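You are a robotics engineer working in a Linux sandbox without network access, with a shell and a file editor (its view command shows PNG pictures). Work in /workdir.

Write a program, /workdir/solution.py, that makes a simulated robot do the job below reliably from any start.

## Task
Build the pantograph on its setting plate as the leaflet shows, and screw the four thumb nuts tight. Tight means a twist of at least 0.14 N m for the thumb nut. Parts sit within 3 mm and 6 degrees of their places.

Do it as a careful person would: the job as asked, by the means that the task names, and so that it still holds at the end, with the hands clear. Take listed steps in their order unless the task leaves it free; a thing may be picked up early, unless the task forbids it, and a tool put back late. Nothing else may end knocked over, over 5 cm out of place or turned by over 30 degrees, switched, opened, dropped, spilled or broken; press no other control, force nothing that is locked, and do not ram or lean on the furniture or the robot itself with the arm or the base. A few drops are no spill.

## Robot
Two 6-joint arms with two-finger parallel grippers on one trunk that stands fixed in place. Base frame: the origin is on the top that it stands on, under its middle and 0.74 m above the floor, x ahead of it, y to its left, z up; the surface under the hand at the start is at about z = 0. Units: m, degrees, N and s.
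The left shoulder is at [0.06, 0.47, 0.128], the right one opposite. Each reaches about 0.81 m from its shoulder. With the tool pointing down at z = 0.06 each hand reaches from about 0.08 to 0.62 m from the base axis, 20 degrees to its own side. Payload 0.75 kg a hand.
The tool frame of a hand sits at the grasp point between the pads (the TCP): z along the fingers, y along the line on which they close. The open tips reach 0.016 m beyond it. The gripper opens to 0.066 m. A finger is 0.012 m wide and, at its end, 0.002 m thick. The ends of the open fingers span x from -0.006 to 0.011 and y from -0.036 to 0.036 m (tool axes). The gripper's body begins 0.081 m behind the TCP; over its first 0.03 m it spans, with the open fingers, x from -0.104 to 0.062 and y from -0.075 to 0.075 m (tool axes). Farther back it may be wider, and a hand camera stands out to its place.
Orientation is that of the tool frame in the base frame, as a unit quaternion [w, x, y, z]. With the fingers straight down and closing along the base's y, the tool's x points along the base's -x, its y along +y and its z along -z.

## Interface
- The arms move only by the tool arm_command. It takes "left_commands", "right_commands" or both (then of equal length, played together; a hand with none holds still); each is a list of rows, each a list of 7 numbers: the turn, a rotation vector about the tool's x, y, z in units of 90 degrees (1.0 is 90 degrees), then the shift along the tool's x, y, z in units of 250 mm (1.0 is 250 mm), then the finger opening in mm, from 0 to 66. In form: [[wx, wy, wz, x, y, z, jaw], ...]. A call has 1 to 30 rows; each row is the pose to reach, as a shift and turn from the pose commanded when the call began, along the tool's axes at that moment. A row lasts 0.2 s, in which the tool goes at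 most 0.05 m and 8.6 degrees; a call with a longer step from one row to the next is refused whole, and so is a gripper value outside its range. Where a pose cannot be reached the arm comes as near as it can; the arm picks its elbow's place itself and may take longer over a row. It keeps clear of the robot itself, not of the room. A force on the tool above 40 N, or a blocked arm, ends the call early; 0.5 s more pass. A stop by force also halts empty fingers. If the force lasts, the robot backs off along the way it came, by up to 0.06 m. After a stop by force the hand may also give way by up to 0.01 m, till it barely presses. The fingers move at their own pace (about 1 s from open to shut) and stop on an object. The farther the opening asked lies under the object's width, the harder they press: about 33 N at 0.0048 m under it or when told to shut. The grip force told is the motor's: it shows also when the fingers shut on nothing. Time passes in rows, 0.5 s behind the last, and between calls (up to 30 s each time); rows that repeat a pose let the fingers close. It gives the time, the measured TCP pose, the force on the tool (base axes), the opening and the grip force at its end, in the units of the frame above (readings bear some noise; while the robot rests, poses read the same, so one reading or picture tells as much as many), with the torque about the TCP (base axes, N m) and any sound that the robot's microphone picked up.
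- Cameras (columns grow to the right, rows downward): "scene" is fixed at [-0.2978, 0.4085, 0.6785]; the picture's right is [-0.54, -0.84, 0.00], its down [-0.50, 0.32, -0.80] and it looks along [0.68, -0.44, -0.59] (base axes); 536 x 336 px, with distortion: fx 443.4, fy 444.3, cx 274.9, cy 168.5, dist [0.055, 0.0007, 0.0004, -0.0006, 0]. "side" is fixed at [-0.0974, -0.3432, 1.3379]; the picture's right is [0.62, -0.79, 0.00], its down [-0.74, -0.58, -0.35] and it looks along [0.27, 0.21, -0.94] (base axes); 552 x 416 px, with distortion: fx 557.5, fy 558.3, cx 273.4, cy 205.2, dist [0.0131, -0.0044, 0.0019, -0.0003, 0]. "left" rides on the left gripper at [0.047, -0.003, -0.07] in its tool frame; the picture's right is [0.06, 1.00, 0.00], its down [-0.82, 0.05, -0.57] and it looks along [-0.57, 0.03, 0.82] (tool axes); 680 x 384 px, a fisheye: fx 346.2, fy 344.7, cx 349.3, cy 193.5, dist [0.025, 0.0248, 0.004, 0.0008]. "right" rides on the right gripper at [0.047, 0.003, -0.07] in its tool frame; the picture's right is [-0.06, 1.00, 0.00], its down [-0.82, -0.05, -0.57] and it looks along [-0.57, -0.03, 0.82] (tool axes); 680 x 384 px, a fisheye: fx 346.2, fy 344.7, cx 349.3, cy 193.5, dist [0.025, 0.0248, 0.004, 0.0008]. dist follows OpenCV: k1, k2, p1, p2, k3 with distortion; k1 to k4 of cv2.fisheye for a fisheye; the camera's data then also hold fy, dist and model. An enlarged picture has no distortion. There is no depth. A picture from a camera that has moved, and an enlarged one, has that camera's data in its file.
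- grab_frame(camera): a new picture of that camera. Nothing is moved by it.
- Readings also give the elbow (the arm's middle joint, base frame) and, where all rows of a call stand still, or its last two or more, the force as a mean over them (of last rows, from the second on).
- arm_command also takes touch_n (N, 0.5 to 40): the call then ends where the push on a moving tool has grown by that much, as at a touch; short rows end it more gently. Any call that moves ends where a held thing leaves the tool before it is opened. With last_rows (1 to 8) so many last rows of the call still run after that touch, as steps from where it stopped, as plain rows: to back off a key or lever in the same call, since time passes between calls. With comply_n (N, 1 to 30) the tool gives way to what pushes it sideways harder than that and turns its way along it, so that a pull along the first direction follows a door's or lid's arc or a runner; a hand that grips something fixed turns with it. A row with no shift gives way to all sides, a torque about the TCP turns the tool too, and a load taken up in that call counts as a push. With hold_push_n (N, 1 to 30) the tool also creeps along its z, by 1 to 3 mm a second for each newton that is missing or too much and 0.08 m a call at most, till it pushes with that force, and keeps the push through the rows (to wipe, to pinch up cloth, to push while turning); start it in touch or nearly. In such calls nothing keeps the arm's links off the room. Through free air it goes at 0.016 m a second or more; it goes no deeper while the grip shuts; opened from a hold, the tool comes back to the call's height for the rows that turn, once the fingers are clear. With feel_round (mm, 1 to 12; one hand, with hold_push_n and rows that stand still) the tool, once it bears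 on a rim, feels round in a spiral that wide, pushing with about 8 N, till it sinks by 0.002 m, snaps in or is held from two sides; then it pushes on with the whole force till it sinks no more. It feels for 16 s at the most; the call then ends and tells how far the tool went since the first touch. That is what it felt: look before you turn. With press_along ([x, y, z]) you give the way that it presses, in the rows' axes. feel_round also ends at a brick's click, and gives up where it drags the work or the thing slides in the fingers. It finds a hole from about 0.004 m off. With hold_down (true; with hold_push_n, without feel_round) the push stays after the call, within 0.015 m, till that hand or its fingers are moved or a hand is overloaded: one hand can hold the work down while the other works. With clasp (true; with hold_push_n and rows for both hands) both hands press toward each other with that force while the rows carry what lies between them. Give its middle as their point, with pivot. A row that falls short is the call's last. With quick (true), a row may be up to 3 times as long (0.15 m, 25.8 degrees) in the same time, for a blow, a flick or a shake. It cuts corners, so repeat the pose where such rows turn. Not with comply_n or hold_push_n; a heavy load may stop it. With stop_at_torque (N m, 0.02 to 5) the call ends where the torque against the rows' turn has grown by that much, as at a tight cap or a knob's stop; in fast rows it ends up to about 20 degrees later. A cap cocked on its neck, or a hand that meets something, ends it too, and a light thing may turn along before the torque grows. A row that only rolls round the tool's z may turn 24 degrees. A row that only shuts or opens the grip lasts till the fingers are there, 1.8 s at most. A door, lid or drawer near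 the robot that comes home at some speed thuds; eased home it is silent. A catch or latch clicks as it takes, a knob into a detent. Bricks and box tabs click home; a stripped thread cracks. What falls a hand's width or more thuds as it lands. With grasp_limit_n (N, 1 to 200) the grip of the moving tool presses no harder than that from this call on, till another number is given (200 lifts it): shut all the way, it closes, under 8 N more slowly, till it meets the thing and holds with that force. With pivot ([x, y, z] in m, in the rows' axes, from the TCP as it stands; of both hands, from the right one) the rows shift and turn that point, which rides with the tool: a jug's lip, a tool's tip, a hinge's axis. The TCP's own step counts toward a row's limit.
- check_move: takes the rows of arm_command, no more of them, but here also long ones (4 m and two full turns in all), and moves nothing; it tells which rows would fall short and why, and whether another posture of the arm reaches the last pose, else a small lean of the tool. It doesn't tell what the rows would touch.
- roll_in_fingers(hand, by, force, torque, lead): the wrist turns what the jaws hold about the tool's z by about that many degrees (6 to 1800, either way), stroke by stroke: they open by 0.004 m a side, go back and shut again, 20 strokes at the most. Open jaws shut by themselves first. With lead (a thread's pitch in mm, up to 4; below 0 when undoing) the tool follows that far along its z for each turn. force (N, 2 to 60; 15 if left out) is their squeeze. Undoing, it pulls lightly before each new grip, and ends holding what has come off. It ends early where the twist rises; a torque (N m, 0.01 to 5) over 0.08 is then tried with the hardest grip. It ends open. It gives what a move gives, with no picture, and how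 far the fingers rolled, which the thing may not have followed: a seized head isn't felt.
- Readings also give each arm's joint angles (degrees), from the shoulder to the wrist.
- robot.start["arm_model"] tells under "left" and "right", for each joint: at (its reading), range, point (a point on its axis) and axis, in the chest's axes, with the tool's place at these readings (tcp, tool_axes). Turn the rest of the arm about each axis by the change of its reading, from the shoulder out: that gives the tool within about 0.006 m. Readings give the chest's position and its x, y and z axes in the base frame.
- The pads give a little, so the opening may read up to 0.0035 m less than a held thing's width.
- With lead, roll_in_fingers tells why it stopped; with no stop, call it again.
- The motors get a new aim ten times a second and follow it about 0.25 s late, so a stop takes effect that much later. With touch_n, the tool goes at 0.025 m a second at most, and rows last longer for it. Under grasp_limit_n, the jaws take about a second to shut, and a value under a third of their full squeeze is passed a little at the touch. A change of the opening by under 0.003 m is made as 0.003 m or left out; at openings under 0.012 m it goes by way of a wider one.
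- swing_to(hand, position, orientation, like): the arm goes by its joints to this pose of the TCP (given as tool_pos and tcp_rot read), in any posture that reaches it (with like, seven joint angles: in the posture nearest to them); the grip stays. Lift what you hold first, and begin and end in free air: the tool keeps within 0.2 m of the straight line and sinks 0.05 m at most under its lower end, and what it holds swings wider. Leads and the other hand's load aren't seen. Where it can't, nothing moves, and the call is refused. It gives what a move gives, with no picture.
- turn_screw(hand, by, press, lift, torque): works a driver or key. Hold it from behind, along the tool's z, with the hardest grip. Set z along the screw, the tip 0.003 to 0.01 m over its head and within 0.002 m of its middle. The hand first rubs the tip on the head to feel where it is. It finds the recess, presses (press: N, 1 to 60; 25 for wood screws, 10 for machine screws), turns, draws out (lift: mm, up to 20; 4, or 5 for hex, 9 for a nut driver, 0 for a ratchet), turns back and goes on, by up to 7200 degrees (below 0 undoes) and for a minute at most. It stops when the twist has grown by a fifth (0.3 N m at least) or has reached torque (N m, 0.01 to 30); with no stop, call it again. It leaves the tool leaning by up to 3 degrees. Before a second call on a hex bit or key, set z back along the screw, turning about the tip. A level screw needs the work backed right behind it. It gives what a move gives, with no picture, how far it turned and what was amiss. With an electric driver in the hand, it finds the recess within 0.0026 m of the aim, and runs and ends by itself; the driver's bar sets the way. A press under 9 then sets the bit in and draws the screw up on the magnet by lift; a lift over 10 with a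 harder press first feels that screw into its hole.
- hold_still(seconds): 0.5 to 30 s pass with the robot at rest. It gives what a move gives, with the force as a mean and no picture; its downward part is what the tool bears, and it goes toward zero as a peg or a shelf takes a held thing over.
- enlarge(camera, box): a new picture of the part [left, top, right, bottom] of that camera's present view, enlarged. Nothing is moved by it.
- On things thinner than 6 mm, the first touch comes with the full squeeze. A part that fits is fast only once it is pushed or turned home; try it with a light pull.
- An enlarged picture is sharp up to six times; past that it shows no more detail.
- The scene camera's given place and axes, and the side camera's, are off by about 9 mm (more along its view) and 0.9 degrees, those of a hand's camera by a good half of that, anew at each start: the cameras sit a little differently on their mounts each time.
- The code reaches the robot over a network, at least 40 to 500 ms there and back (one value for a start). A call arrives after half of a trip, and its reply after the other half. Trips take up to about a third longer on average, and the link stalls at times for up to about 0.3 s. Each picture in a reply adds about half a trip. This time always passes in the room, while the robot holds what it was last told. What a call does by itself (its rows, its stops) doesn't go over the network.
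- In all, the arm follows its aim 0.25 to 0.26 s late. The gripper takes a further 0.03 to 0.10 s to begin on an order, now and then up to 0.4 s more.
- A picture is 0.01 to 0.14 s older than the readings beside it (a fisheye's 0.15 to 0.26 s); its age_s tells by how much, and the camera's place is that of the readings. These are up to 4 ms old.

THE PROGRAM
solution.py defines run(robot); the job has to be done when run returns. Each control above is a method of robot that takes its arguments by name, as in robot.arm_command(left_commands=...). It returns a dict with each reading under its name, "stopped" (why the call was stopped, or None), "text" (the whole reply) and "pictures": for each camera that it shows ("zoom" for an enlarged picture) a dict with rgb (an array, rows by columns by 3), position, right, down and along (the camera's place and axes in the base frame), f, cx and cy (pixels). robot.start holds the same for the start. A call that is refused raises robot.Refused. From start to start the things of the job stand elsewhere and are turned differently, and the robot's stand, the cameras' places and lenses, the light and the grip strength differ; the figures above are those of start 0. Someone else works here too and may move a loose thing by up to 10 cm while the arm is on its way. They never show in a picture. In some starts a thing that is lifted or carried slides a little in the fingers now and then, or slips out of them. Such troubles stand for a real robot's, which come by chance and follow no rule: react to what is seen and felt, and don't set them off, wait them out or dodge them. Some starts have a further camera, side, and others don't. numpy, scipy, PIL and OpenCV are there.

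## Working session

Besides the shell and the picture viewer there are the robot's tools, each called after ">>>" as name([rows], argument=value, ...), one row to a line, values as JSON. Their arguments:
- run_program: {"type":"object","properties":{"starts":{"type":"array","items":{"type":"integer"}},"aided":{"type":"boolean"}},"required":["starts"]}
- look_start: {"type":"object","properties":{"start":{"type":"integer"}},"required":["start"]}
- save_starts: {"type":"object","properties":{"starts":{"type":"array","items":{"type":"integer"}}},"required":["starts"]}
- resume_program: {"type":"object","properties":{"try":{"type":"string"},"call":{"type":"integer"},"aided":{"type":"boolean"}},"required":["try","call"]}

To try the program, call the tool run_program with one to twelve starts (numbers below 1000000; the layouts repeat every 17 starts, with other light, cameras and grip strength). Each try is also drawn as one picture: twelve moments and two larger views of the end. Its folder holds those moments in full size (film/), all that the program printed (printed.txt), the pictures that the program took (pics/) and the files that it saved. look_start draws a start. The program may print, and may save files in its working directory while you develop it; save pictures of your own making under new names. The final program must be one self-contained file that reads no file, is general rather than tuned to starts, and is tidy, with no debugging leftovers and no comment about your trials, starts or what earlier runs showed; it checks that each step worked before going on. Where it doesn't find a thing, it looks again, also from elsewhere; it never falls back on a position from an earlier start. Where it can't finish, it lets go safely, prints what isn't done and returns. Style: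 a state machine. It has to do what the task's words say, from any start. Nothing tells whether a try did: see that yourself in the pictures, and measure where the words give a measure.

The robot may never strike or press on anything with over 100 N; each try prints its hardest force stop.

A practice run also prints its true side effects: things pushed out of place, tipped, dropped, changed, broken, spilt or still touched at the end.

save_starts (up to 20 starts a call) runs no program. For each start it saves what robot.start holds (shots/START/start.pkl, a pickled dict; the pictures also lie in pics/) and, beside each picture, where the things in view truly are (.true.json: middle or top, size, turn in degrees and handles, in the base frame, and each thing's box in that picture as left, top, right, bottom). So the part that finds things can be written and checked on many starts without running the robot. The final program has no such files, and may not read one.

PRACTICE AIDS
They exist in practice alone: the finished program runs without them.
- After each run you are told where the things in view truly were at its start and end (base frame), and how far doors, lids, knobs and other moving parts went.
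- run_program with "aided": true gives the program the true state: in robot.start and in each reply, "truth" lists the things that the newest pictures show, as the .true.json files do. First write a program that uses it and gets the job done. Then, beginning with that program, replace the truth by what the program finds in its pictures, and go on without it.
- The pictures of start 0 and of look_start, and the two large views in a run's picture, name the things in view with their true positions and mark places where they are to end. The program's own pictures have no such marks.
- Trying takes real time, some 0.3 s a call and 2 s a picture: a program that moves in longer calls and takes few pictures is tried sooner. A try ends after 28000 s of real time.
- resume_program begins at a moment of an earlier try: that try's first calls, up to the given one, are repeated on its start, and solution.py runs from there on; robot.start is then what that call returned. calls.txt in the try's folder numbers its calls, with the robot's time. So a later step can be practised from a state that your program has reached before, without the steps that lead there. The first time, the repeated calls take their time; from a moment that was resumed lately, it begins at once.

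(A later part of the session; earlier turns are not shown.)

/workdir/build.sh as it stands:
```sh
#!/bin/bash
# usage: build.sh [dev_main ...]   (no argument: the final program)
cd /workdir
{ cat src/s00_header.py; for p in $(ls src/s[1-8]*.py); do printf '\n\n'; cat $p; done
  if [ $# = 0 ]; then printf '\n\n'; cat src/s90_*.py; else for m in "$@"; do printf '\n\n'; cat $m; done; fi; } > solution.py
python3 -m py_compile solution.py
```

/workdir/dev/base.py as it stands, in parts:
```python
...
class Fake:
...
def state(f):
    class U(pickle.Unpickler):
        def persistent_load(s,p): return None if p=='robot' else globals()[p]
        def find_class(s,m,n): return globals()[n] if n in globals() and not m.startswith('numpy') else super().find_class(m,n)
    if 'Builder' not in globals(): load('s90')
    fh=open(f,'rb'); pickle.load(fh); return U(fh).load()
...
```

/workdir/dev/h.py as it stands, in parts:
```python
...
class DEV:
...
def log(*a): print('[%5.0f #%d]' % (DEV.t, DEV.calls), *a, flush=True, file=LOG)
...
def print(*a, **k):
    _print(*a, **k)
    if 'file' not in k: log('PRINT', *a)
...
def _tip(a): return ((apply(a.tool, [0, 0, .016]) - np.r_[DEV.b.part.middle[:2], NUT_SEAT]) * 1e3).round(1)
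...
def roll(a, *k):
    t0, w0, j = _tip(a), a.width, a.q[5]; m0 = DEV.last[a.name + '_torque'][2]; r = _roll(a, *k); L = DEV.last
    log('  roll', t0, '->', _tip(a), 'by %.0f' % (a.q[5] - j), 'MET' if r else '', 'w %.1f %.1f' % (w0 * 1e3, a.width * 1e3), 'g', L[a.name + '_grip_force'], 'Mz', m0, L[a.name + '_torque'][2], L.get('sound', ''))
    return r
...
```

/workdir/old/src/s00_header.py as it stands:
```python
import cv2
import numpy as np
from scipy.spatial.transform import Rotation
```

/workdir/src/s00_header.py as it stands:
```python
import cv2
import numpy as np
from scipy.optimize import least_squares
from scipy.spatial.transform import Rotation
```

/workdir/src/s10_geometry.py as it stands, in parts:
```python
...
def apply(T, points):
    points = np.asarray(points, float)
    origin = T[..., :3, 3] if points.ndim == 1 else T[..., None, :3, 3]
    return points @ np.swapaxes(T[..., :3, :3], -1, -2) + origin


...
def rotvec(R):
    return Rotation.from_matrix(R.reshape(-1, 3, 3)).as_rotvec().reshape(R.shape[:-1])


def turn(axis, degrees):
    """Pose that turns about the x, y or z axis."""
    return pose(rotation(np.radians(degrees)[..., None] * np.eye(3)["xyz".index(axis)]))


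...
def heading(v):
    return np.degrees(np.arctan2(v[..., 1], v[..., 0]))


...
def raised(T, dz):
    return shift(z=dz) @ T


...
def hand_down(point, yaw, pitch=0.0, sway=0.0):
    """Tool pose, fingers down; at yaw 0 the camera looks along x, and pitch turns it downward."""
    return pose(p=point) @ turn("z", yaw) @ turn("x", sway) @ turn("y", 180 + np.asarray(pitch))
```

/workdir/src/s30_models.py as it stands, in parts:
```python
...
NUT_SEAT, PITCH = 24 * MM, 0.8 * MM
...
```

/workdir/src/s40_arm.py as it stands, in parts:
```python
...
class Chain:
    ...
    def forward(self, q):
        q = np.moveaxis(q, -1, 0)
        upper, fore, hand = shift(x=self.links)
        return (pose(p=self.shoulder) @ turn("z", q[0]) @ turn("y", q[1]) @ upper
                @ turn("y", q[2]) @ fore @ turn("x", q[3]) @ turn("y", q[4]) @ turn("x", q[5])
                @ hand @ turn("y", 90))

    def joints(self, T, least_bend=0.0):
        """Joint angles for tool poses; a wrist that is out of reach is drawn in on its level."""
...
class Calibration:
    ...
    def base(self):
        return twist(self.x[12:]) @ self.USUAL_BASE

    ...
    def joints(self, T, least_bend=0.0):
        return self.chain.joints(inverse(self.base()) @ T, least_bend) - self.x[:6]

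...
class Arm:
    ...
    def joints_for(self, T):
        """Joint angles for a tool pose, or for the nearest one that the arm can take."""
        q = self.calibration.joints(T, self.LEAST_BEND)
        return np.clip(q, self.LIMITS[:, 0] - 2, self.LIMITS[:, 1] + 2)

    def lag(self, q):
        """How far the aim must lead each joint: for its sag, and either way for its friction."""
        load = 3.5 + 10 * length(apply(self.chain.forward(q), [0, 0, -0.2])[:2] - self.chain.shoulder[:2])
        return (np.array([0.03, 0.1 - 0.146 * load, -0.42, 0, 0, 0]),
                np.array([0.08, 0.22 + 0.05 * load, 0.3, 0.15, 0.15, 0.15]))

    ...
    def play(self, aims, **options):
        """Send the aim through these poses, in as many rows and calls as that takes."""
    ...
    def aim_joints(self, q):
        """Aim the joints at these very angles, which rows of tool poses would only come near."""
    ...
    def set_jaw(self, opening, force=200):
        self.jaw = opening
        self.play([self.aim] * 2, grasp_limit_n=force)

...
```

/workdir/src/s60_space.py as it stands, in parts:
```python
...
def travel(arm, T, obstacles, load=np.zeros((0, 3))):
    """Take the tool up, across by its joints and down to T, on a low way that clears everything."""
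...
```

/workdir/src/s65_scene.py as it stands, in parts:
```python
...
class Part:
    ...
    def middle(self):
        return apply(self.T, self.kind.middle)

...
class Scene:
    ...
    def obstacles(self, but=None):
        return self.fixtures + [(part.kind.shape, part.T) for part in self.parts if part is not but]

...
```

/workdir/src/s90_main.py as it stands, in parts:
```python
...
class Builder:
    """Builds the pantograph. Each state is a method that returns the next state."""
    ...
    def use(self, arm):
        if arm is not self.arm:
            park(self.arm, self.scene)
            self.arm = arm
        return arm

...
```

View /workdir/tmp/a.png

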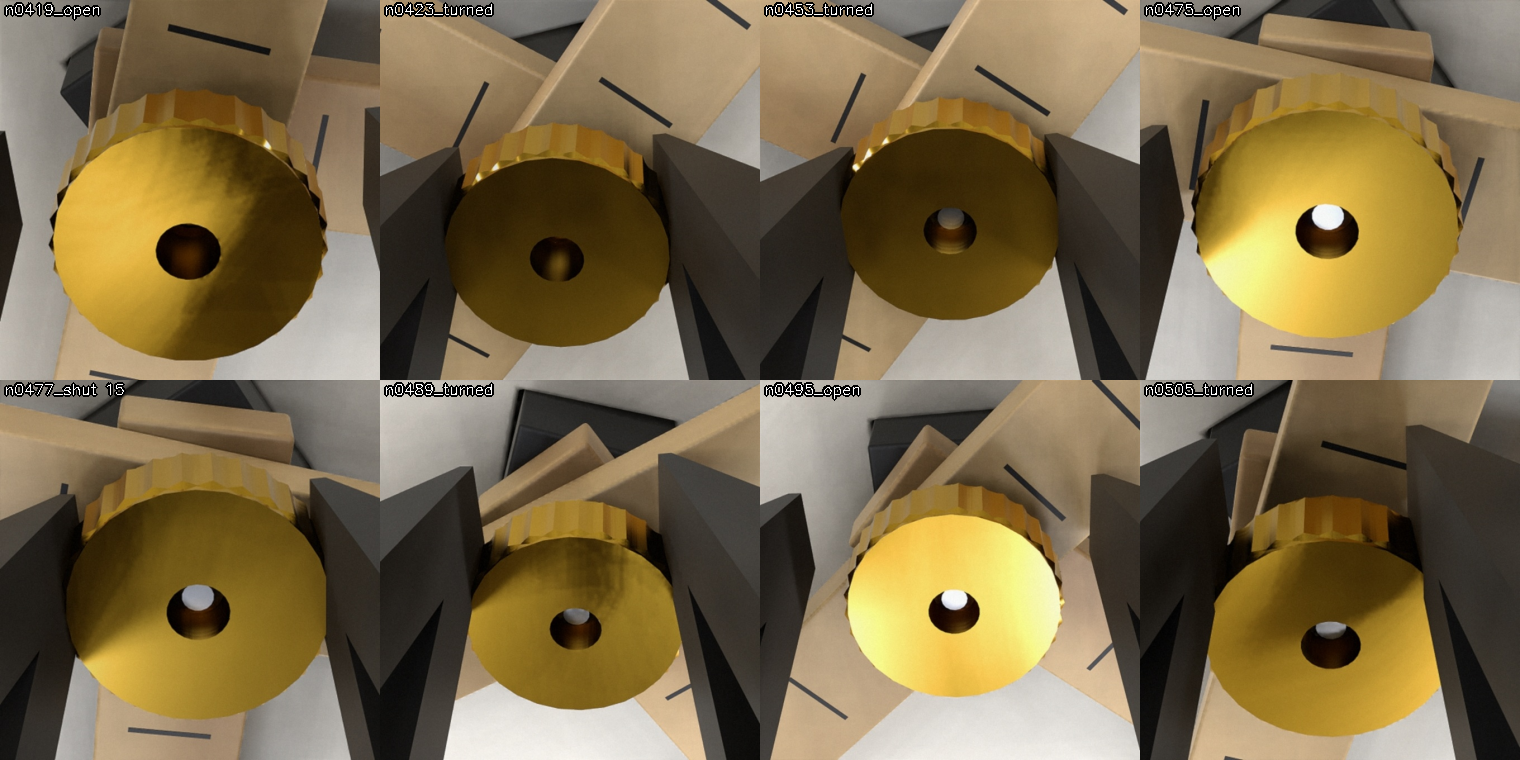

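```bash
cd /workdir; sed -i 's/^for f in sys.argv\[1:\]:/for f in filter(os.path.exists,sys.argv[1:]):/' mont; H=300 ./mont runs/032_start2/o054*.jpg runs/032_start2/o055*.jpg runs/032_start3/o024[0-5]*inspect*.jpg runs/032_start1/o0908*.jpg; ./lg 032_start2 | sed -n '/#538/,/#560/p' | cut -c1-190; ./lg 032_start3 | sed -n '/reach_nut nut B/,/#670/p' | grep -v "run_down nut\|refit nut sup 0.[89]"| cut -c1-170
```

```text
[ 933 #538] refit nut sup 0.77 n 93 moved [ 0.77 -0.2 0.21] [0.18 0.26 0. ]
[ 938 #542] settle -0.6,0.5,-2.7 0.0,-0.6,3.9 j2 19 rot [-0.01 -0.45 0.08] F [0.7, -0.9, 2.9]
[ 941 #545] sink 1.1,1.2,12.0 0.6,0.5,5.9 0.3,0.9,-0.8 j2 20 rot [1.04 0.32 0.12] F [6.8, -8.8, 1.8]
[ 941 #545] run_down nut B left w 35.8
[ 942 #547] refit nut sup 0.81 n 93 moved [-0.54 0.53 0.45] [ 0.55 0.08 -0. ]
[ 951 #549] roll [0.3 1.1 4.4] -> [ 0.4 -1.1 3.6] by 307 w 23.5 23.5 g 17.7 Mz 0.0 0.05 
[ 954 #551] run_down nut B left w 35.5
[ 959 #553] refit nut sup 0.00 n 28 moved [0. 0. 0.] [0. 0. 0.]
[ 959 #553] PRINT run_down: the nut is not seen on its stud
[ 959 #553] recover nut B left w 34.8
[ 963 #555] choose nut B left w 35.5
[ 963 #555] verify nut B left w 35.5
[ 967 #557] PRINT verify: the plate is not where it was
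[ 967 #557] recover nut B left w 65.5
[ 968 #558] choose nut B left w 65.5
[ 968 #558] verify nut B left w 65.5
[ 970 #560] PRINT verify: the plate is not where it was
[ 828 #542] reach_nut nut B right w 65.9
[ 844 #550] settle -0.2,-1.4,-8.4 -0.0,-0.5,2.3 j2 16 rot [ 0.32 -0. 0.13] F [4.1, 5.5, 2.9]
[ 849 #556] sink 1.0,-0.3,18.2 0.4,-0.1,14.3 0.4,-0.0,7.9 0.6,0.1,3.6 1.0,0.8,0.8 0.2,-0.5,-5.1 j2 20 rot [-0.43 0.34 0.12] F [7.5, 9.5, 2.3]
[ 850 #558] reach_nut nut B right w 35.9
[ 856 #564] settle 1.0,-0.5,1.4 -0.3,-0.1,1.1 j2 16 rot [-0.01 -0.06 0.28] F [0.7, 2.0, 2.4]
[ 860 #568] sink -0.2,-0.1,11.2 -0.7,-0.3,4.0 -0.5,-0.0,0.9 -0.3,0.0,-0.4 j2 19 rot [-0.41 0.22 0.34] F [6.1, 6.1, 2.6]
[ 868 #572] roll [ 0.2 -0.1 8.3] -> [-0.2 0.4 4.1] by 307 w 22.9 21.8 g 15.2 Mz -0.02 0.03 
[ 875 #576] refit nut sup 0.78 n 93 moved [-0.28 -0.15 0.27] [-0.12 0.29 0. ]
[ 875 #576] reach_nut nut B right w 35.9
[ 877 #578] refit nut sup 0.79 n 93 moved [ 0.29 -0.26 0.15] [-0.1 0.15 0. ]
[ 883 #584] settle 0.9,-0.9,1.8 0.0,0.7,0.9 0.4,-0.2,0.6 j2 16 rot [ 0.1 -0.04 -0.06] F [1.5, 1.5, 3.5]
[ 886 #587] sink 0.5,-0.1,9.7 0.0,-1.0,2.5 0.1,-0.8,-1.0 j2 19 rot [-0.54 0.32 -0.09] F [6.3, 9.0, 3.0]
[ 887 #589] refit nut sup 0.79 n 93 moved [-0.38 0.12 0.19] [-0.04 0.24 -0. ]
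[ 887 #589] reach_nut nut B right w 35.9
[ 893 #595] settle 0.7,-1.1,0.6 0.6,0.3,1.5 j2 15 rot [ 0.12 -0.15 0.14] F [0.2, 0.2, 2.4]
[ 895 #598] sink 0.3,-0.2,8.2 0.3,-0.7,2.8 -0.6,-1.4,-4.5 j2 19 rot [-0.82 0.62 0.13] F [9.0, 12.2, 1.6]
[ 896 #600] reach_nut nut B right w 35.9
[ 902 #606] settle 1.1,-0.4,2.1 -0.1,-0.4,0.6 j2 16 rot [-0.03 0.06 -0.09] F [2.2, 2.2, 3.1]
[ 905 #609] sink -0.1,0.2,12.5 -0.4,-0.3,5.8 -1.0,-0.9,-2.1 j2 19 rot [-0.69 0.53 0. ] F [-1.2, -2.5, -0.3]
[ 909 #613] roll [-0.6 -0.8 4. ] -> [ 0.6 -1. 0.8] by 5 MET w 22.6 23.3 g 19.4 Mz 0.03 -0.03 
[ 911 #615] tighten nut B right w 36.3
[ 912 #617] refit nut sup 0.79 n 93 moved [ 0.09 -0.56 0.22] [-0.02 0.25 0. ]
[ 932 #636] draw [-0.2 -1. 2.7] -> [-1.4 1.3 3.9] 11:-0.00/23.3 23:0.02/23.3 35:0.02/23.3 47:-0.00/23.3 59:0.02/23.3 71:0.02/23.3 83:0.05/23.3 94:0.06/23.3 104:0.04/23.3 
[ 938 #640] refit nut sup 0.50 n 82 moved [ 6.27 -0.02 -0.07] [-0.03 0.51 0. ]
[ 938 #640] reach_nut nut B right w 35.9
[ 944 #646] settle 0.7,-0.6,2.3 0.5,-0.2,0.3 j2 14 rot [ 0.07 0.19 -0.12] F [1.6, 1.7, 2.7]
[ 946 #648] sink 0.0,-1.1,5.4 -0.4,-1.2,-1.3 j2 17 rot [-0.82 0.63 -0.04] F [7.8, 11.2, 2.4]
[ 947 #650] refit nut sup 0.77 n 93 moved [ 0.05 -0.29 0.26] [-0.06 0.27 0. ]
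[ 954 #652] roll [-0.2 -0.5 4. ] -> [ 0.1 -0.3 3.5] by 307 w 22.6 21.8 g 14.7 Mz 0.02 0.05 
[ 967 #658] roll [-0.3 -1.3 5.2] -> [ 0.2 -1.3 7. ] by 197 MET w 22.6 21.8 g 15.6 Mz 0.01 -0.02 
[ 969 #660] tighten nut B right w 35.5
[ 973 #662] refit nut sup 0.40 n 93 moved [-1.87 -2.58 0.06] [ 0.1 -0.15 0. ]
[ 973 #662] PRINT tighten: the nut is not seen on its stud
[ 973 #662] recover nut B right w 35.9
[ 976 #664] choose nut B right w 35.9
[ 976 #664] verify nut B right w 35.9
[ 981 #667] plate at seat [ 1.59 0.03 -0.04] [-0.01 0.12 0.1 ]
[ 987 #670] plate at seat [ 1.55 0.19 -0.23] [ 0.01 0.03 -0.08]
```

View /workdir/tmp/a.png

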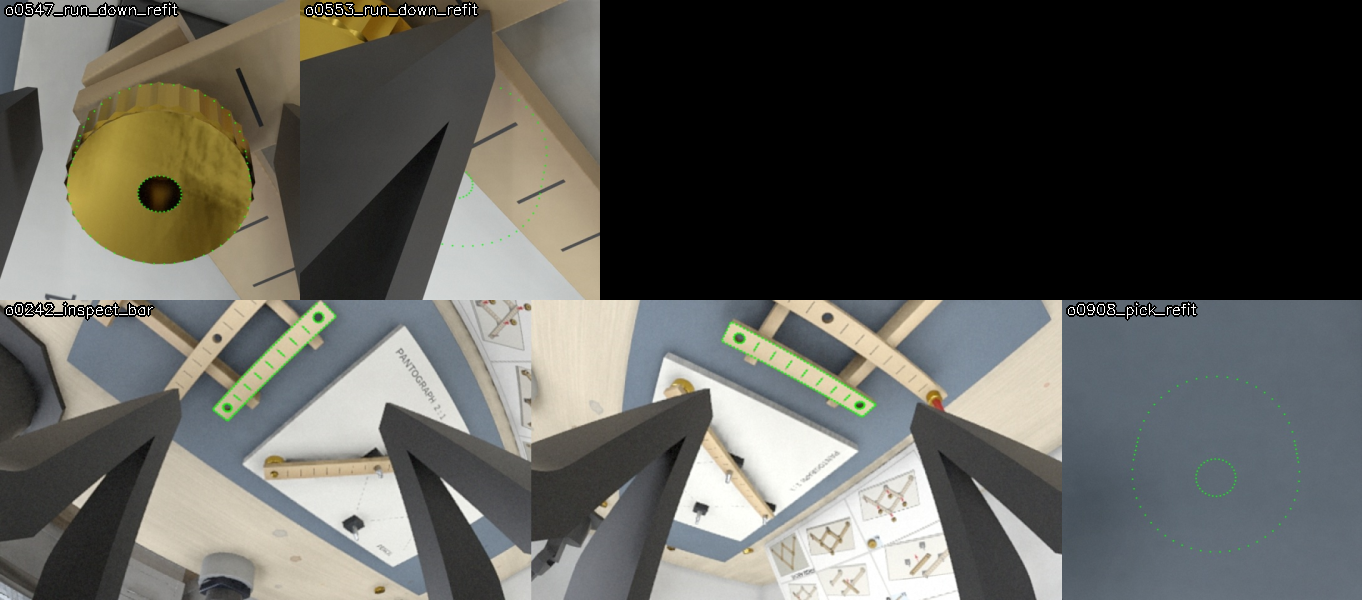

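```bash
cd /workdir; cat > dev/x.py <<'EOF'
def test(b):
    a = b.arm; log('q', a.q, 'stance', b.stance, 'tip', _tip(a))
    for i in range(1):
        a.aim_joints(b.stance); log('q', a.q, 'tip', _tip(a), DEV.last['text'][:900])
Builder.test = test; DEV.first = 'test'
EOF
./build.sh src/s90_main.py dev/h.py dev/x.py; python3 - <<'EOF'
exec(open('/workdir/dev/base.py').read())
for f in sorted(glob.glob('/workdir/runs/032_start2/state_05[45]*')):
    b=state(f); a=b.arm; print(f[-22:],a.q,((apply(a.tool,[0,0,.016])-np.r_[b.part.middle[:2],NUT_SEAT])*1e3).round(1))
print(Fake(2).start['arm_model']['left']['range'])
EOF
```

```text
tate_0545_run_down.pkl [ -51.98  -23.34   20.49   -0.44   91.58 -151.97] [0.2 1.2 2.7]
tate_0551_run_down.pkl [-52.12 -23.35  20.68  -0.38  91.49 155.3 ] [-0.4  0.1  1.8]
state_0553_recover.pkl [ -54.3   -23.68   20.77   -1.16   91.25 -150.83] [-19.2 -16.3   4.7]
/state_0555_choose.pkl [ -54.05  -21.75    7.1    -0.92  101.87 -151.32] [-17.3 -13.2  55.8]
/state_0555_verify.pkl [ -54.05  -21.75    7.1    -0.92  101.87 -151.32] [-17.3 -13.2  55.8]
state_0557_recover.pkl [-58.66 -31.13  25.39  13.62  90.68 -73.42] [-14.   -5.3  61.8]
/state_0558_choose.pkl [-58.66 -31.13  25.39  13.62  90.68 -73.42] [-14.   -5.3  61.8]
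/state_0558_verify.pkl [-58.66 -31.13  25.39  13.62  90.68 -73.42] [-14.   -5.3  61.8]
[[-175.0, 175.0], [-104.0, 70.0], [0.0, 0.0], [2.0, 178.0], [-175.0, 175.0], [-105.0, 126.0], [-175.0, 175.0]]
```

>>> resume_program(try="032_start2", call=551)

```text
start 2: the program ran to its end; ended at 959 s after 1 calls; force stops 0; side effects: none; picture: runs/033_start2/film.png
truly, at the start (base frame, m): long bar middle [0.349, 0.346, 0.035], turned -2.0 degrees; short bar middle [0.346, 0.251, 0.035], turned -2.0 degrees; pencil bar middle [0.335, 0.298, 0.043], turned -2.0 degrees; short bar middle [0.351, 0.394, 0.035], turned -2.0 degrees; joint post middle [0.278, -0.371, 0.028], turned 96.0 degrees; joint post middle [0.359, -0.35, 0.028], turned 23.0 degrees; joint post middle [0.408, -0.246, 0.028], turned 132.0 degrees; joint post middle [0.162, -0.367, 0.024], turned 135.0 degrees; thumb nut middle [0.088, -0.244, 0.006], turned -154.0 degrees; thumb nut middle [0.282, -0.324, 0.015], turned -160.0 degrees; thumb nut middle [0.464, -0.313, 0.015], turned -111.0 degrees; thumb nut middle [0.341, -0.264, 0.015], turned -47.0 degrees; setting plate middle [0.338, 0.016, 0.026], turned -92.0 degrees; pantograph board middle [0.338, 0.016, 0.016], turned -92.0 degrees; pantograph leaflet middle [0.618, 0.018, 0.133], turned -92.0 degrees
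truly, at the end (base frame, m): long bar middle [0.341, 0.09, 0.035], turned -44.0 degrees; short bar middle [0.295, -0.021, 0.035], turned -44.0 degrees; pencil bar middle [0.336, -0.06, 0.05], turned -140.0 degrees; short bar middle [0.298, 0.055, 0.042], turned -139.0 degrees; joint post middle [0.336, -0.059, 0.034], turned 178.0 degrees; joint post middle [0.341, 0.091, 0.034], turned 88.0 degrees; joint post middle [0.421, 0.013, 0.034], turned 177.0 degrees; joint post middle [0.255, 0.018, 0.034], turned 88.0 degrees; thumb nut middle [0.088, -0.244, 0.006], turned -154.0 degrees; thumb nut middle [0.282, -0.324, 0.015], turned -160.0 degrees; thumb nut middle [0.421, 0.013, 0.055], turned -27.0 degrees; thumb nut middle [0.336, -0.059, 0.051], turned -22.0 degrees; setting plate middle [0.338, 0.016, 0.026], turned -92.0 degrees; pantograph board middle [0.338, 0.016, 0.016], turned -92.0 degrees; pantograph leaflet middle [0.618, 0.018, 0.133], turned -92.0 degrees
Not done: nut B, nut D, nut A
```

```bash
cd /workdir; ./lg "" 300; ls runs/033*/film
```

```text
[ 954 #551] restored /workdir/runs/032_start2/state_0551_run_down.pkl key (0, 0.0)
[ 954 #551] test nut B left w 35.5
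[ 954 #551] q [-52.13 -23.3 20.57 -0.38 91.55 155.29] stance [ -51.95 -24.6 20.07 -0.44 91.58 -151.97] tip [-0.4 0. 1.9]
[ 959 #552] q [ -51.95 -23.69 21. -0.5 91.19 -151.62] tip [0.9 0.6 3.6] time_s: 959.0
left_tool_pos: [0.4192, 0.0082, 0.0653]
left_tcp_rot: [0.007, 0.764, -0.645, 0.012]
left_contact_force: [-5.3, 7.6, -3.2]
left_torque: [-0.23, -0.11, -0.06]
left_grip_width: 0.0355
left_grip_force: 0.1
left_joint angles: [52.0, 55.1, 0.0, 32.1, 0.5, 91.2, 151.7]
left_elbow: [0.233, 0.249, 0.251]
right_tool_pos: [0.3018, -0.5016, 0.2534]
right_tcp_rot: [0.009, -0.004, 1.0, 0.006]
right_contact_force: [6.5, -1.1, 2.6]
right_torque: [-0.13, -0.23, -0.05]
right_grip_width: 0.0652
right_grip_force: 0.1
right_joint angles: [-8.2, -22.2, 0.0, 107.4, 0.9, 94.0, -8.5]
right_elbow: [0.0031, -0.462, 0.428]
chest position: [0.0, 0.0, 0.1279]
chest axes: [[1.0, 0.0, 0.0], [0.0, 1.0, 0.0], [0.0, 0.0, 1.0]]
[ 959 #552] PRINT Not done: nut B, nut D, nut A
[ 959 #552] end; cpu 0
00_0s.png
01_39s.png
02_77s.png
03_105s.png
04_162s.png
05_231s.png
06_322s.png
07_442s.png
08_609s.png
09_712s.png
10_836s.png
11_959s.png
```

```bash
cd /workdir; cat > dev/x.py <<'EOF'
def taus(a):
    L = DEV.last; T = a.chain.forward(a.q); J = []
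    for i in range(6):
        D = a.chain.forward(a.q + np.eye(6)[i] * 1e-3); J.append(np.r_[rotvec(D[:3, :3] @ T[:3, :3].T), (D - T)[:3, 3]] / np.radians(1e-3))
    return np.array(J) @ np.r_[L[a.name + '_torque'], L[a.name + '_contact_force']]
def test(b):
    a = b.use(b.arms[1]); a.jaw = .036
    for bend in (20, 30):
        p = np.r_[b.part.middle[:2], .07]; Ts = hand_down(p, heading(p - a.shoulder), -np.arange(0, 20, .2))
        T = Ts[(a.calibration.joints(Ts)[:, 2] > bend).argmax()] @ turn('z', -150)
        travel(a, raised(T, .02), b.scene.obstacles()); q = a.joints_for(T); st = q + a.lag(q)[0]
        out = []
        def rep(t): out.append('%s z%.1f q%.2f,%.2f t%.1f,%.1f' % (t, (a.tool - T)[2, 3] * 1e3, *(a.q - q)[1:3], *taus(a)[1:3]))
        def flush(): log(bend, ' | '.join(out)); out.clear()
        for i in range(4): a.aim_joints(st); rep('sw')
        flush()
        for i in range(4): a.play([a.aim] * 2); rep('st')
        flush()
        for k in range(5):
            a.aim_joints(st); rep('back'); a.set_jaw(.024, 20); rep('jaw'); a.roll(300, 14, .3); rep('roll'); a.aim_joints(np.r_[st[:5], a.q[5]]); rep('sw'); a.set_jaw(.036); rep('jaw'); flush()
        for k in range(3):
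            a.aim_joints(st); rep('back'); a.aim_joints(st + [0, 0, 0, 0, 0, 300]); rep('fwd')
        flush()
Builder.test = test; DEV.first = 'test'
EOF
./build.sh src/s90_main.py dev/h.py dev/x.py
```

```text
(no output)
```

>>> resume_program(try="032_start3", call=542)

```text
start 3: the program ran to its end; ended at 1050 s after 85 calls; force stops 0; side effects: none; picture: runs/034_start3/film.png
truly, at the start (base frame, m): long bar middle [0.324, 0.316, 0.035], turned 3.0 degrees; short bar middle [0.328, 0.221, 0.035], turned 3.0 degrees; pencil bar middle [0.314, 0.268, 0.043], turned 3.0 degrees; short bar middle [0.322, 0.364, 0.035], turned 3.0 degrees; joint post middle [0.435, -0.392, 0.028], turned 90.0 degrees; joint post middle [0.199, -0.061, 0.028], turned 101.0 degrees; joint post middle [0.368, -0.337, 0.028], turned 115.0 degrees; joint post middle [0.419, -0.27, 0.028], turned 174.0 degrees; thumb nut middle [0.295, -0.384, 0.015], turned -36.0 degrees; thumb nut middle [0.158, -0.3, 0.006], turned 147.0 degrees; thumb nut middle [0.509, -0.264, 0.008], turned -67.0 degrees; thumb nut middle [0.354, -0.45, 0.006], turned 159.0 degrees; setting plate middle [0.338, -0.013, 0.026], turned -87.0 degrees; pantograph board middle [0.338, -0.013, 0.016], turned -87.0 degrees; pantograph leaflet middle [0.604, 0.007, 0.133], turned -87.0 degrees
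truly, at the end (base frame, m): long bar middle [0.335, 0.061, 0.035], turned -39.0 degrees; short bar middle [0.298, -0.053, 0.035], turned -39.0 degrees; pencil bar middle [0.342, -0.089, 0.05], turned -135.0 degrees; short bar middle [0.295, 0.021, 0.042], turned -136.0 degrees; joint post middle [0.255, -0.017, 0.034], turned -178.0 degrees; joint post middle [0.421, -0.01, 0.034], turned 92.0 degrees; joint post middle [0.335, 0.061, 0.034], turned -178.0 degrees; joint post middle [0.341, -0.088, 0.034], turned -179.0 degrees; thumb nut middle [0.341, -0.088, 0.051], turned 0.0 degrees; thumb nut middle [0.421, -0.01, 0.056], turned 126.0 degrees; thumb nut middle [0.509, -0.264, 0.008], turned -67.0 degrees; thumb nut middle [0.354, -0.45, 0.006], turned 159.0 degrees; setting plate middle [0.338, -0.013, 0.026], turned -87.0 degrees; pantograph board middle [0.338, -0.013, 0.016], turned -87.0 degrees; pantograph leaflet middle [0.604, 0.007, 0.133], turned -87.0 degrees
Not done: nut B, nut D, nut A
```

```bash
cd /workdir; ./lg "" 300
```

```text
[ 828 #542] restored /workdir/runs/032_start3/state_0542_reach_nut.pkl key (0, 0.2)
[ 828 #542] test nut B right w 65.9
[ 843 #549] 20 sw z-8.8 q1.63,-1.47 t-1.8,-4.4 | sw z-9.3 q1.42,-0.99 t-1.4,-4.2 | sw z-9.3 q1.42,-0.99 t-1.8,-4.4 | sw z-9.3 q1.42,-0.99 t-1.3,-4.1
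[ 847 #553] 20 st z-9.3 q1.42,-0.99 t-1.5,-4.2 | st z-9.3 q1.42,-0.99 t-1.3,-4.1 | st z-9.3 q1.42,-0.99 t-1.9,-4.5 | st z-9.3 q1.42,-0.99 t-1.4,-4.0
[ 854 #556] roll [ 1.1 -0.6 21.2] -> [ 0.3 -0.4 23.5] by 294 w 24.1 24.1 g 0.0 Mz 0.06 0.0 
[ 856 #558] 20 back z-9.3 q1.42,-0.99 t-1.9,-4.4 | jaw z-8.8 q0.73,0.27 t-1.3,-4.2 | roll z-6.5 q0.70,-0.12 t-0.7,-3.3 | sw z-6.6 q0.69,-0.09 t1.8,1.5 | jaw z-8.3 q0.82,-0.00 t2.5,1.6
[ 868 #561] roll [ 0.4 -1.1 21.8] -> [ 1.2 0.6 32. ] by 294 w 24.1 24.1 g 0.0 Mz 0.04 -0.01 
[ 870 #563] 20 back z-8.3 q0.68,0.26 t2.4,1.7 | jaw z-8.2 q0.61,0.37 t-0.1,-1.7 | roll z2.0 q0.44,-1.23 t2.1,3.0 | sw z0.0 q0.58,-1.12 t-1.6,-2.7 | jaw z1.1 q0.17,-0.53 t2.6,3.5
[ 881 #566] roll [ 0.9 -0.2 23.7] -> [ 0.2 -0.1 27.2] by 294 w 23.7 23.7 g 0.0 Mz -0.02 0.02 
[ 883 #568] 20 back z-3.0 q0.27,0.05 t0.9,0.4 | jaw z-6.3 q0.41,0.40 t-1.9,-4.0 | roll z-2.8 q0.26,0.02 t-1.0,-2.5 | sw z-5.2 q0.46,0.10 t-1.6,-3.8 | jaw z-5.7 q0.27,0.56 t-1.1,-3.6
[ 894 #571] roll [ 1.2 -0. 24.3] -> [ 0.4 -0.1 25.3] by 294 w 23.7 23.7 g 0.0 Mz -0.01 0.04 
[ 896 #573] 20 back z-3.6 q0.34,0.03 t-1.6,-2.9 | jaw z-5.7 q0.33,0.45 t-1.7,-3.9 | roll z-4.7 q0.24,0.43 t-1.7,-3.6 | sw z-5.7 q0.33,0.45 t-1.9,-4.0 | jaw z-5.7 q0.33,0.45 t-0.3,-2.3
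[ 907 #576] roll [ 0.7 -0.2 23.9] -> [ 1. -0.5 26.2] by 294 w 23.7 23.7 g 0.2 Mz -0.02 -0.01 
[ 909 #578] 20 back z-3.4 q0.13,0.40 t1.4,1.4 | jaw z-6.1 q0.20,0.77 t1.3,0.2 | roll z-3.8 q0.34,0.06 t1.2,0.8 | sw z-3.8 q0.19,0.35 t1.1,0.1 | jaw z-5.8 q0.49,0.14 t-1.4,-3.7
[ 937 #584] 20 back z-2.4 q0.20,0.05 t1.7,1.6 | fwd z-4.8 q0.26,0.40 t-0.0,-1.4 | back z-1.3 q0.40,-0.52 t-1.5,-2.9 | fwd z-3.0 q0.45,-0.30 t-1.5,-3.2 | back z-3.4 q0.08,0.49 t1.5,1.6 | fwd z-3.3 q0.22,0.20 t-0.8,-2.0
[ 955 #592] 30 sw z-4.5 q0.45,-0.00 t-1.2,-3.6 | sw z-4.8 q0.45,0.05 t-1.0,-3.5 | sw z-4.8 q0.45,0.05 t-1.9,-4.2 | sw z-4.8 q0.45,0.05 t-1.2,-3.9
[ 960 #596] 30 st z-4.8 q0.45,0.05 t-1.6,-4.0 | st z-4.8 q0.45,0.05 t-1.5,-3.9 | st z-4.8 q0.45,0.05 t-1.7,-4.0 | st z-4.8 q0.45,0.05 t-1.9,-4.1
[ 967 #599] roll [ 0.9 -0. 21.3] -> [ 0.4 0.1 22. ] by 294 w 24.1 24.1 g 0.1 Mz 0.0 -0.02 
[ 969 #601] 30 back z-4.8 q0.45,0.05 t-1.9,-4.3 | jaw z-8.8 q0.53,0.62 t1.5,-0.1 | roll z-8.1 q0.52,0.50 t0.2,-1.8 | sw z-8.1 q0.52,0.51 t-0.6,-2.3 | jaw z-8.6 q0.61,0.44 t-1.5,-4.5
[ 980 #604] roll [ 0.9 -0. 24.6] -> [ 0.9 0.5 22.7] by 294 w 24.1 24.1 g 0.1 Mz 0.01 0.02 
[ 982 #606] 30 back z-5.4 q0.40,0.24 t1.4,0.9 | jaw z-5.5 q0.50,0.04 t2.1,1.7 | roll z-7.4 q0.62,0.20 t0.6,-0.6 | sw z-7.3 q0.58,0.25 t2.6,2.2 | jaw z-6.8 q0.48,0.32 t2.6,2.3
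[ 993 #609] roll [ 1.1 0.7 23.4] -> [ 1.4 1. 25.6] by 294 w 24.1 24.1 g 0.1 Mz 0.06 0.0 
[ 995 #611] 30 back z-6.7 q0.47,0.36 t-1.7,-4.3 | jaw z-6.7 q0.45,0.39 t-0.1,-2.2 | roll z-4.4 q0.42,0.04 t0.2,-1.1 | sw z-4.8 q0.50,-0.04 t-1.5,-3.6 | jaw z-5.0 q0.52,-0.04 t-1.5,-4.0
[ 1006 #614] roll [ 0.6 0. 24.9] -> [ 0.8 0.1 25. ] by 294 w 23.7 23.7 g 0.0 Mz -0.03 0.01 
[ 1008 #616] 30 back z-5.2 q0.38,0.22 t1.7,2.0 | jaw z-5.2 q0.36,0.26 t0.9,0.1 | roll z-5.1 q0.47,0.03 t1.8,1.7 | sw z-5.1 q0.48,0.03 t0.5,-0.3 | jaw z-5.1 q0.49,0.00 t0.7,0.2
[ 1019 #619] roll [ 1.9 1.4 25.1] -> [ 1.6 1.4 25.1] by 293 w 23.7 23.7 g 0.0 Mz -0.01 0.04 
[ 1021 #621] 30 back z-4.5 q0.62,-0.35 t-1.2,-3.0 | jaw z-5.0 q0.57,-0.14 t-1.2,-3.8 | roll z-5.0 q0.55,-0.11 t-0.9,-3.1 | sw z-7.0 q0.47,0.42 t-1.5,-4.3 | jaw z-7.0 q0.44,0.47 t0.3,-1.7
[ 1050 #627] 30 back z-5.0 q0.53,-0.10 t2.8,2.3 | fwd z-6.0 q0.43,0.31 t1.1,-0.4 | back z-7.5 q0.54,0.37 t-1.9,-4.4 | fwd z-4.6 q0.53,-0.18 t3.0,2.7 | back z-6.3 q0.38,0.46 t-1.1,-3.5 | fwd z-5.2 q0.50,0.02 t0.6,-0.5
[ 1050 #627] PRINT Not done: nut B, nut D, nut A
[ 1050 #627] end; cpu 1
```

```bash
cd /workdir; ls; wc -l src/*.py dev/h.py; cat build.sh
```

```text
__pycache__
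build.sh
dev
lg
mont
old
pics
runs
shots
sm
solution.py
src
start0
tmp
    4 src/s00_header.py
  107 src/s10_geometry.py
  364 src/s20_vision.py
   81 src/s30_models.py
   34 src/s35_hand.py
   46 src/s38_kinds.py
  295 src/s40_arm.py
   83 src/s45_calibrate.py
  196 src/s50_finding.py
   71 src/s60_space.py
   78 src/s65_scene.py
   97 src/s70_plan.py
   95 src/s75_skills.py
  337 src/s90_main.py
  138 dev/h.py
 2026 total
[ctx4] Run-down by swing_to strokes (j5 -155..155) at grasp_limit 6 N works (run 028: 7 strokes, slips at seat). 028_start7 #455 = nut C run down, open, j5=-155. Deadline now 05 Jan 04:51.
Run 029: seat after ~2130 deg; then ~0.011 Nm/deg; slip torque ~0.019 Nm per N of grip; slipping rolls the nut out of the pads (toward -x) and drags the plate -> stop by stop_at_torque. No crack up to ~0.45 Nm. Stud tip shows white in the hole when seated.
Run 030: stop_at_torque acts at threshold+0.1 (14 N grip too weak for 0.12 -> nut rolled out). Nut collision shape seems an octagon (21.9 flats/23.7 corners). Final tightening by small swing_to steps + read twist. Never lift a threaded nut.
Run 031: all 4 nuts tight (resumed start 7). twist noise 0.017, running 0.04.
#!/bin/bash
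# usage: build.sh [dev_main ...]   (no argument: the final program)
cd /workdir
{ cat src/s00_header.py; for p in $(ls src/s[1-8]*.py); do printf '\n\n'; cat $p; done
  if [ $# = 0 ]; then printf '\n\n'; cat src/s90_*.py; else for m in "$@"; do printf '\n\n'; cat $m; done; fi; } > solution.py
python3 -m py_compile solution.py
```

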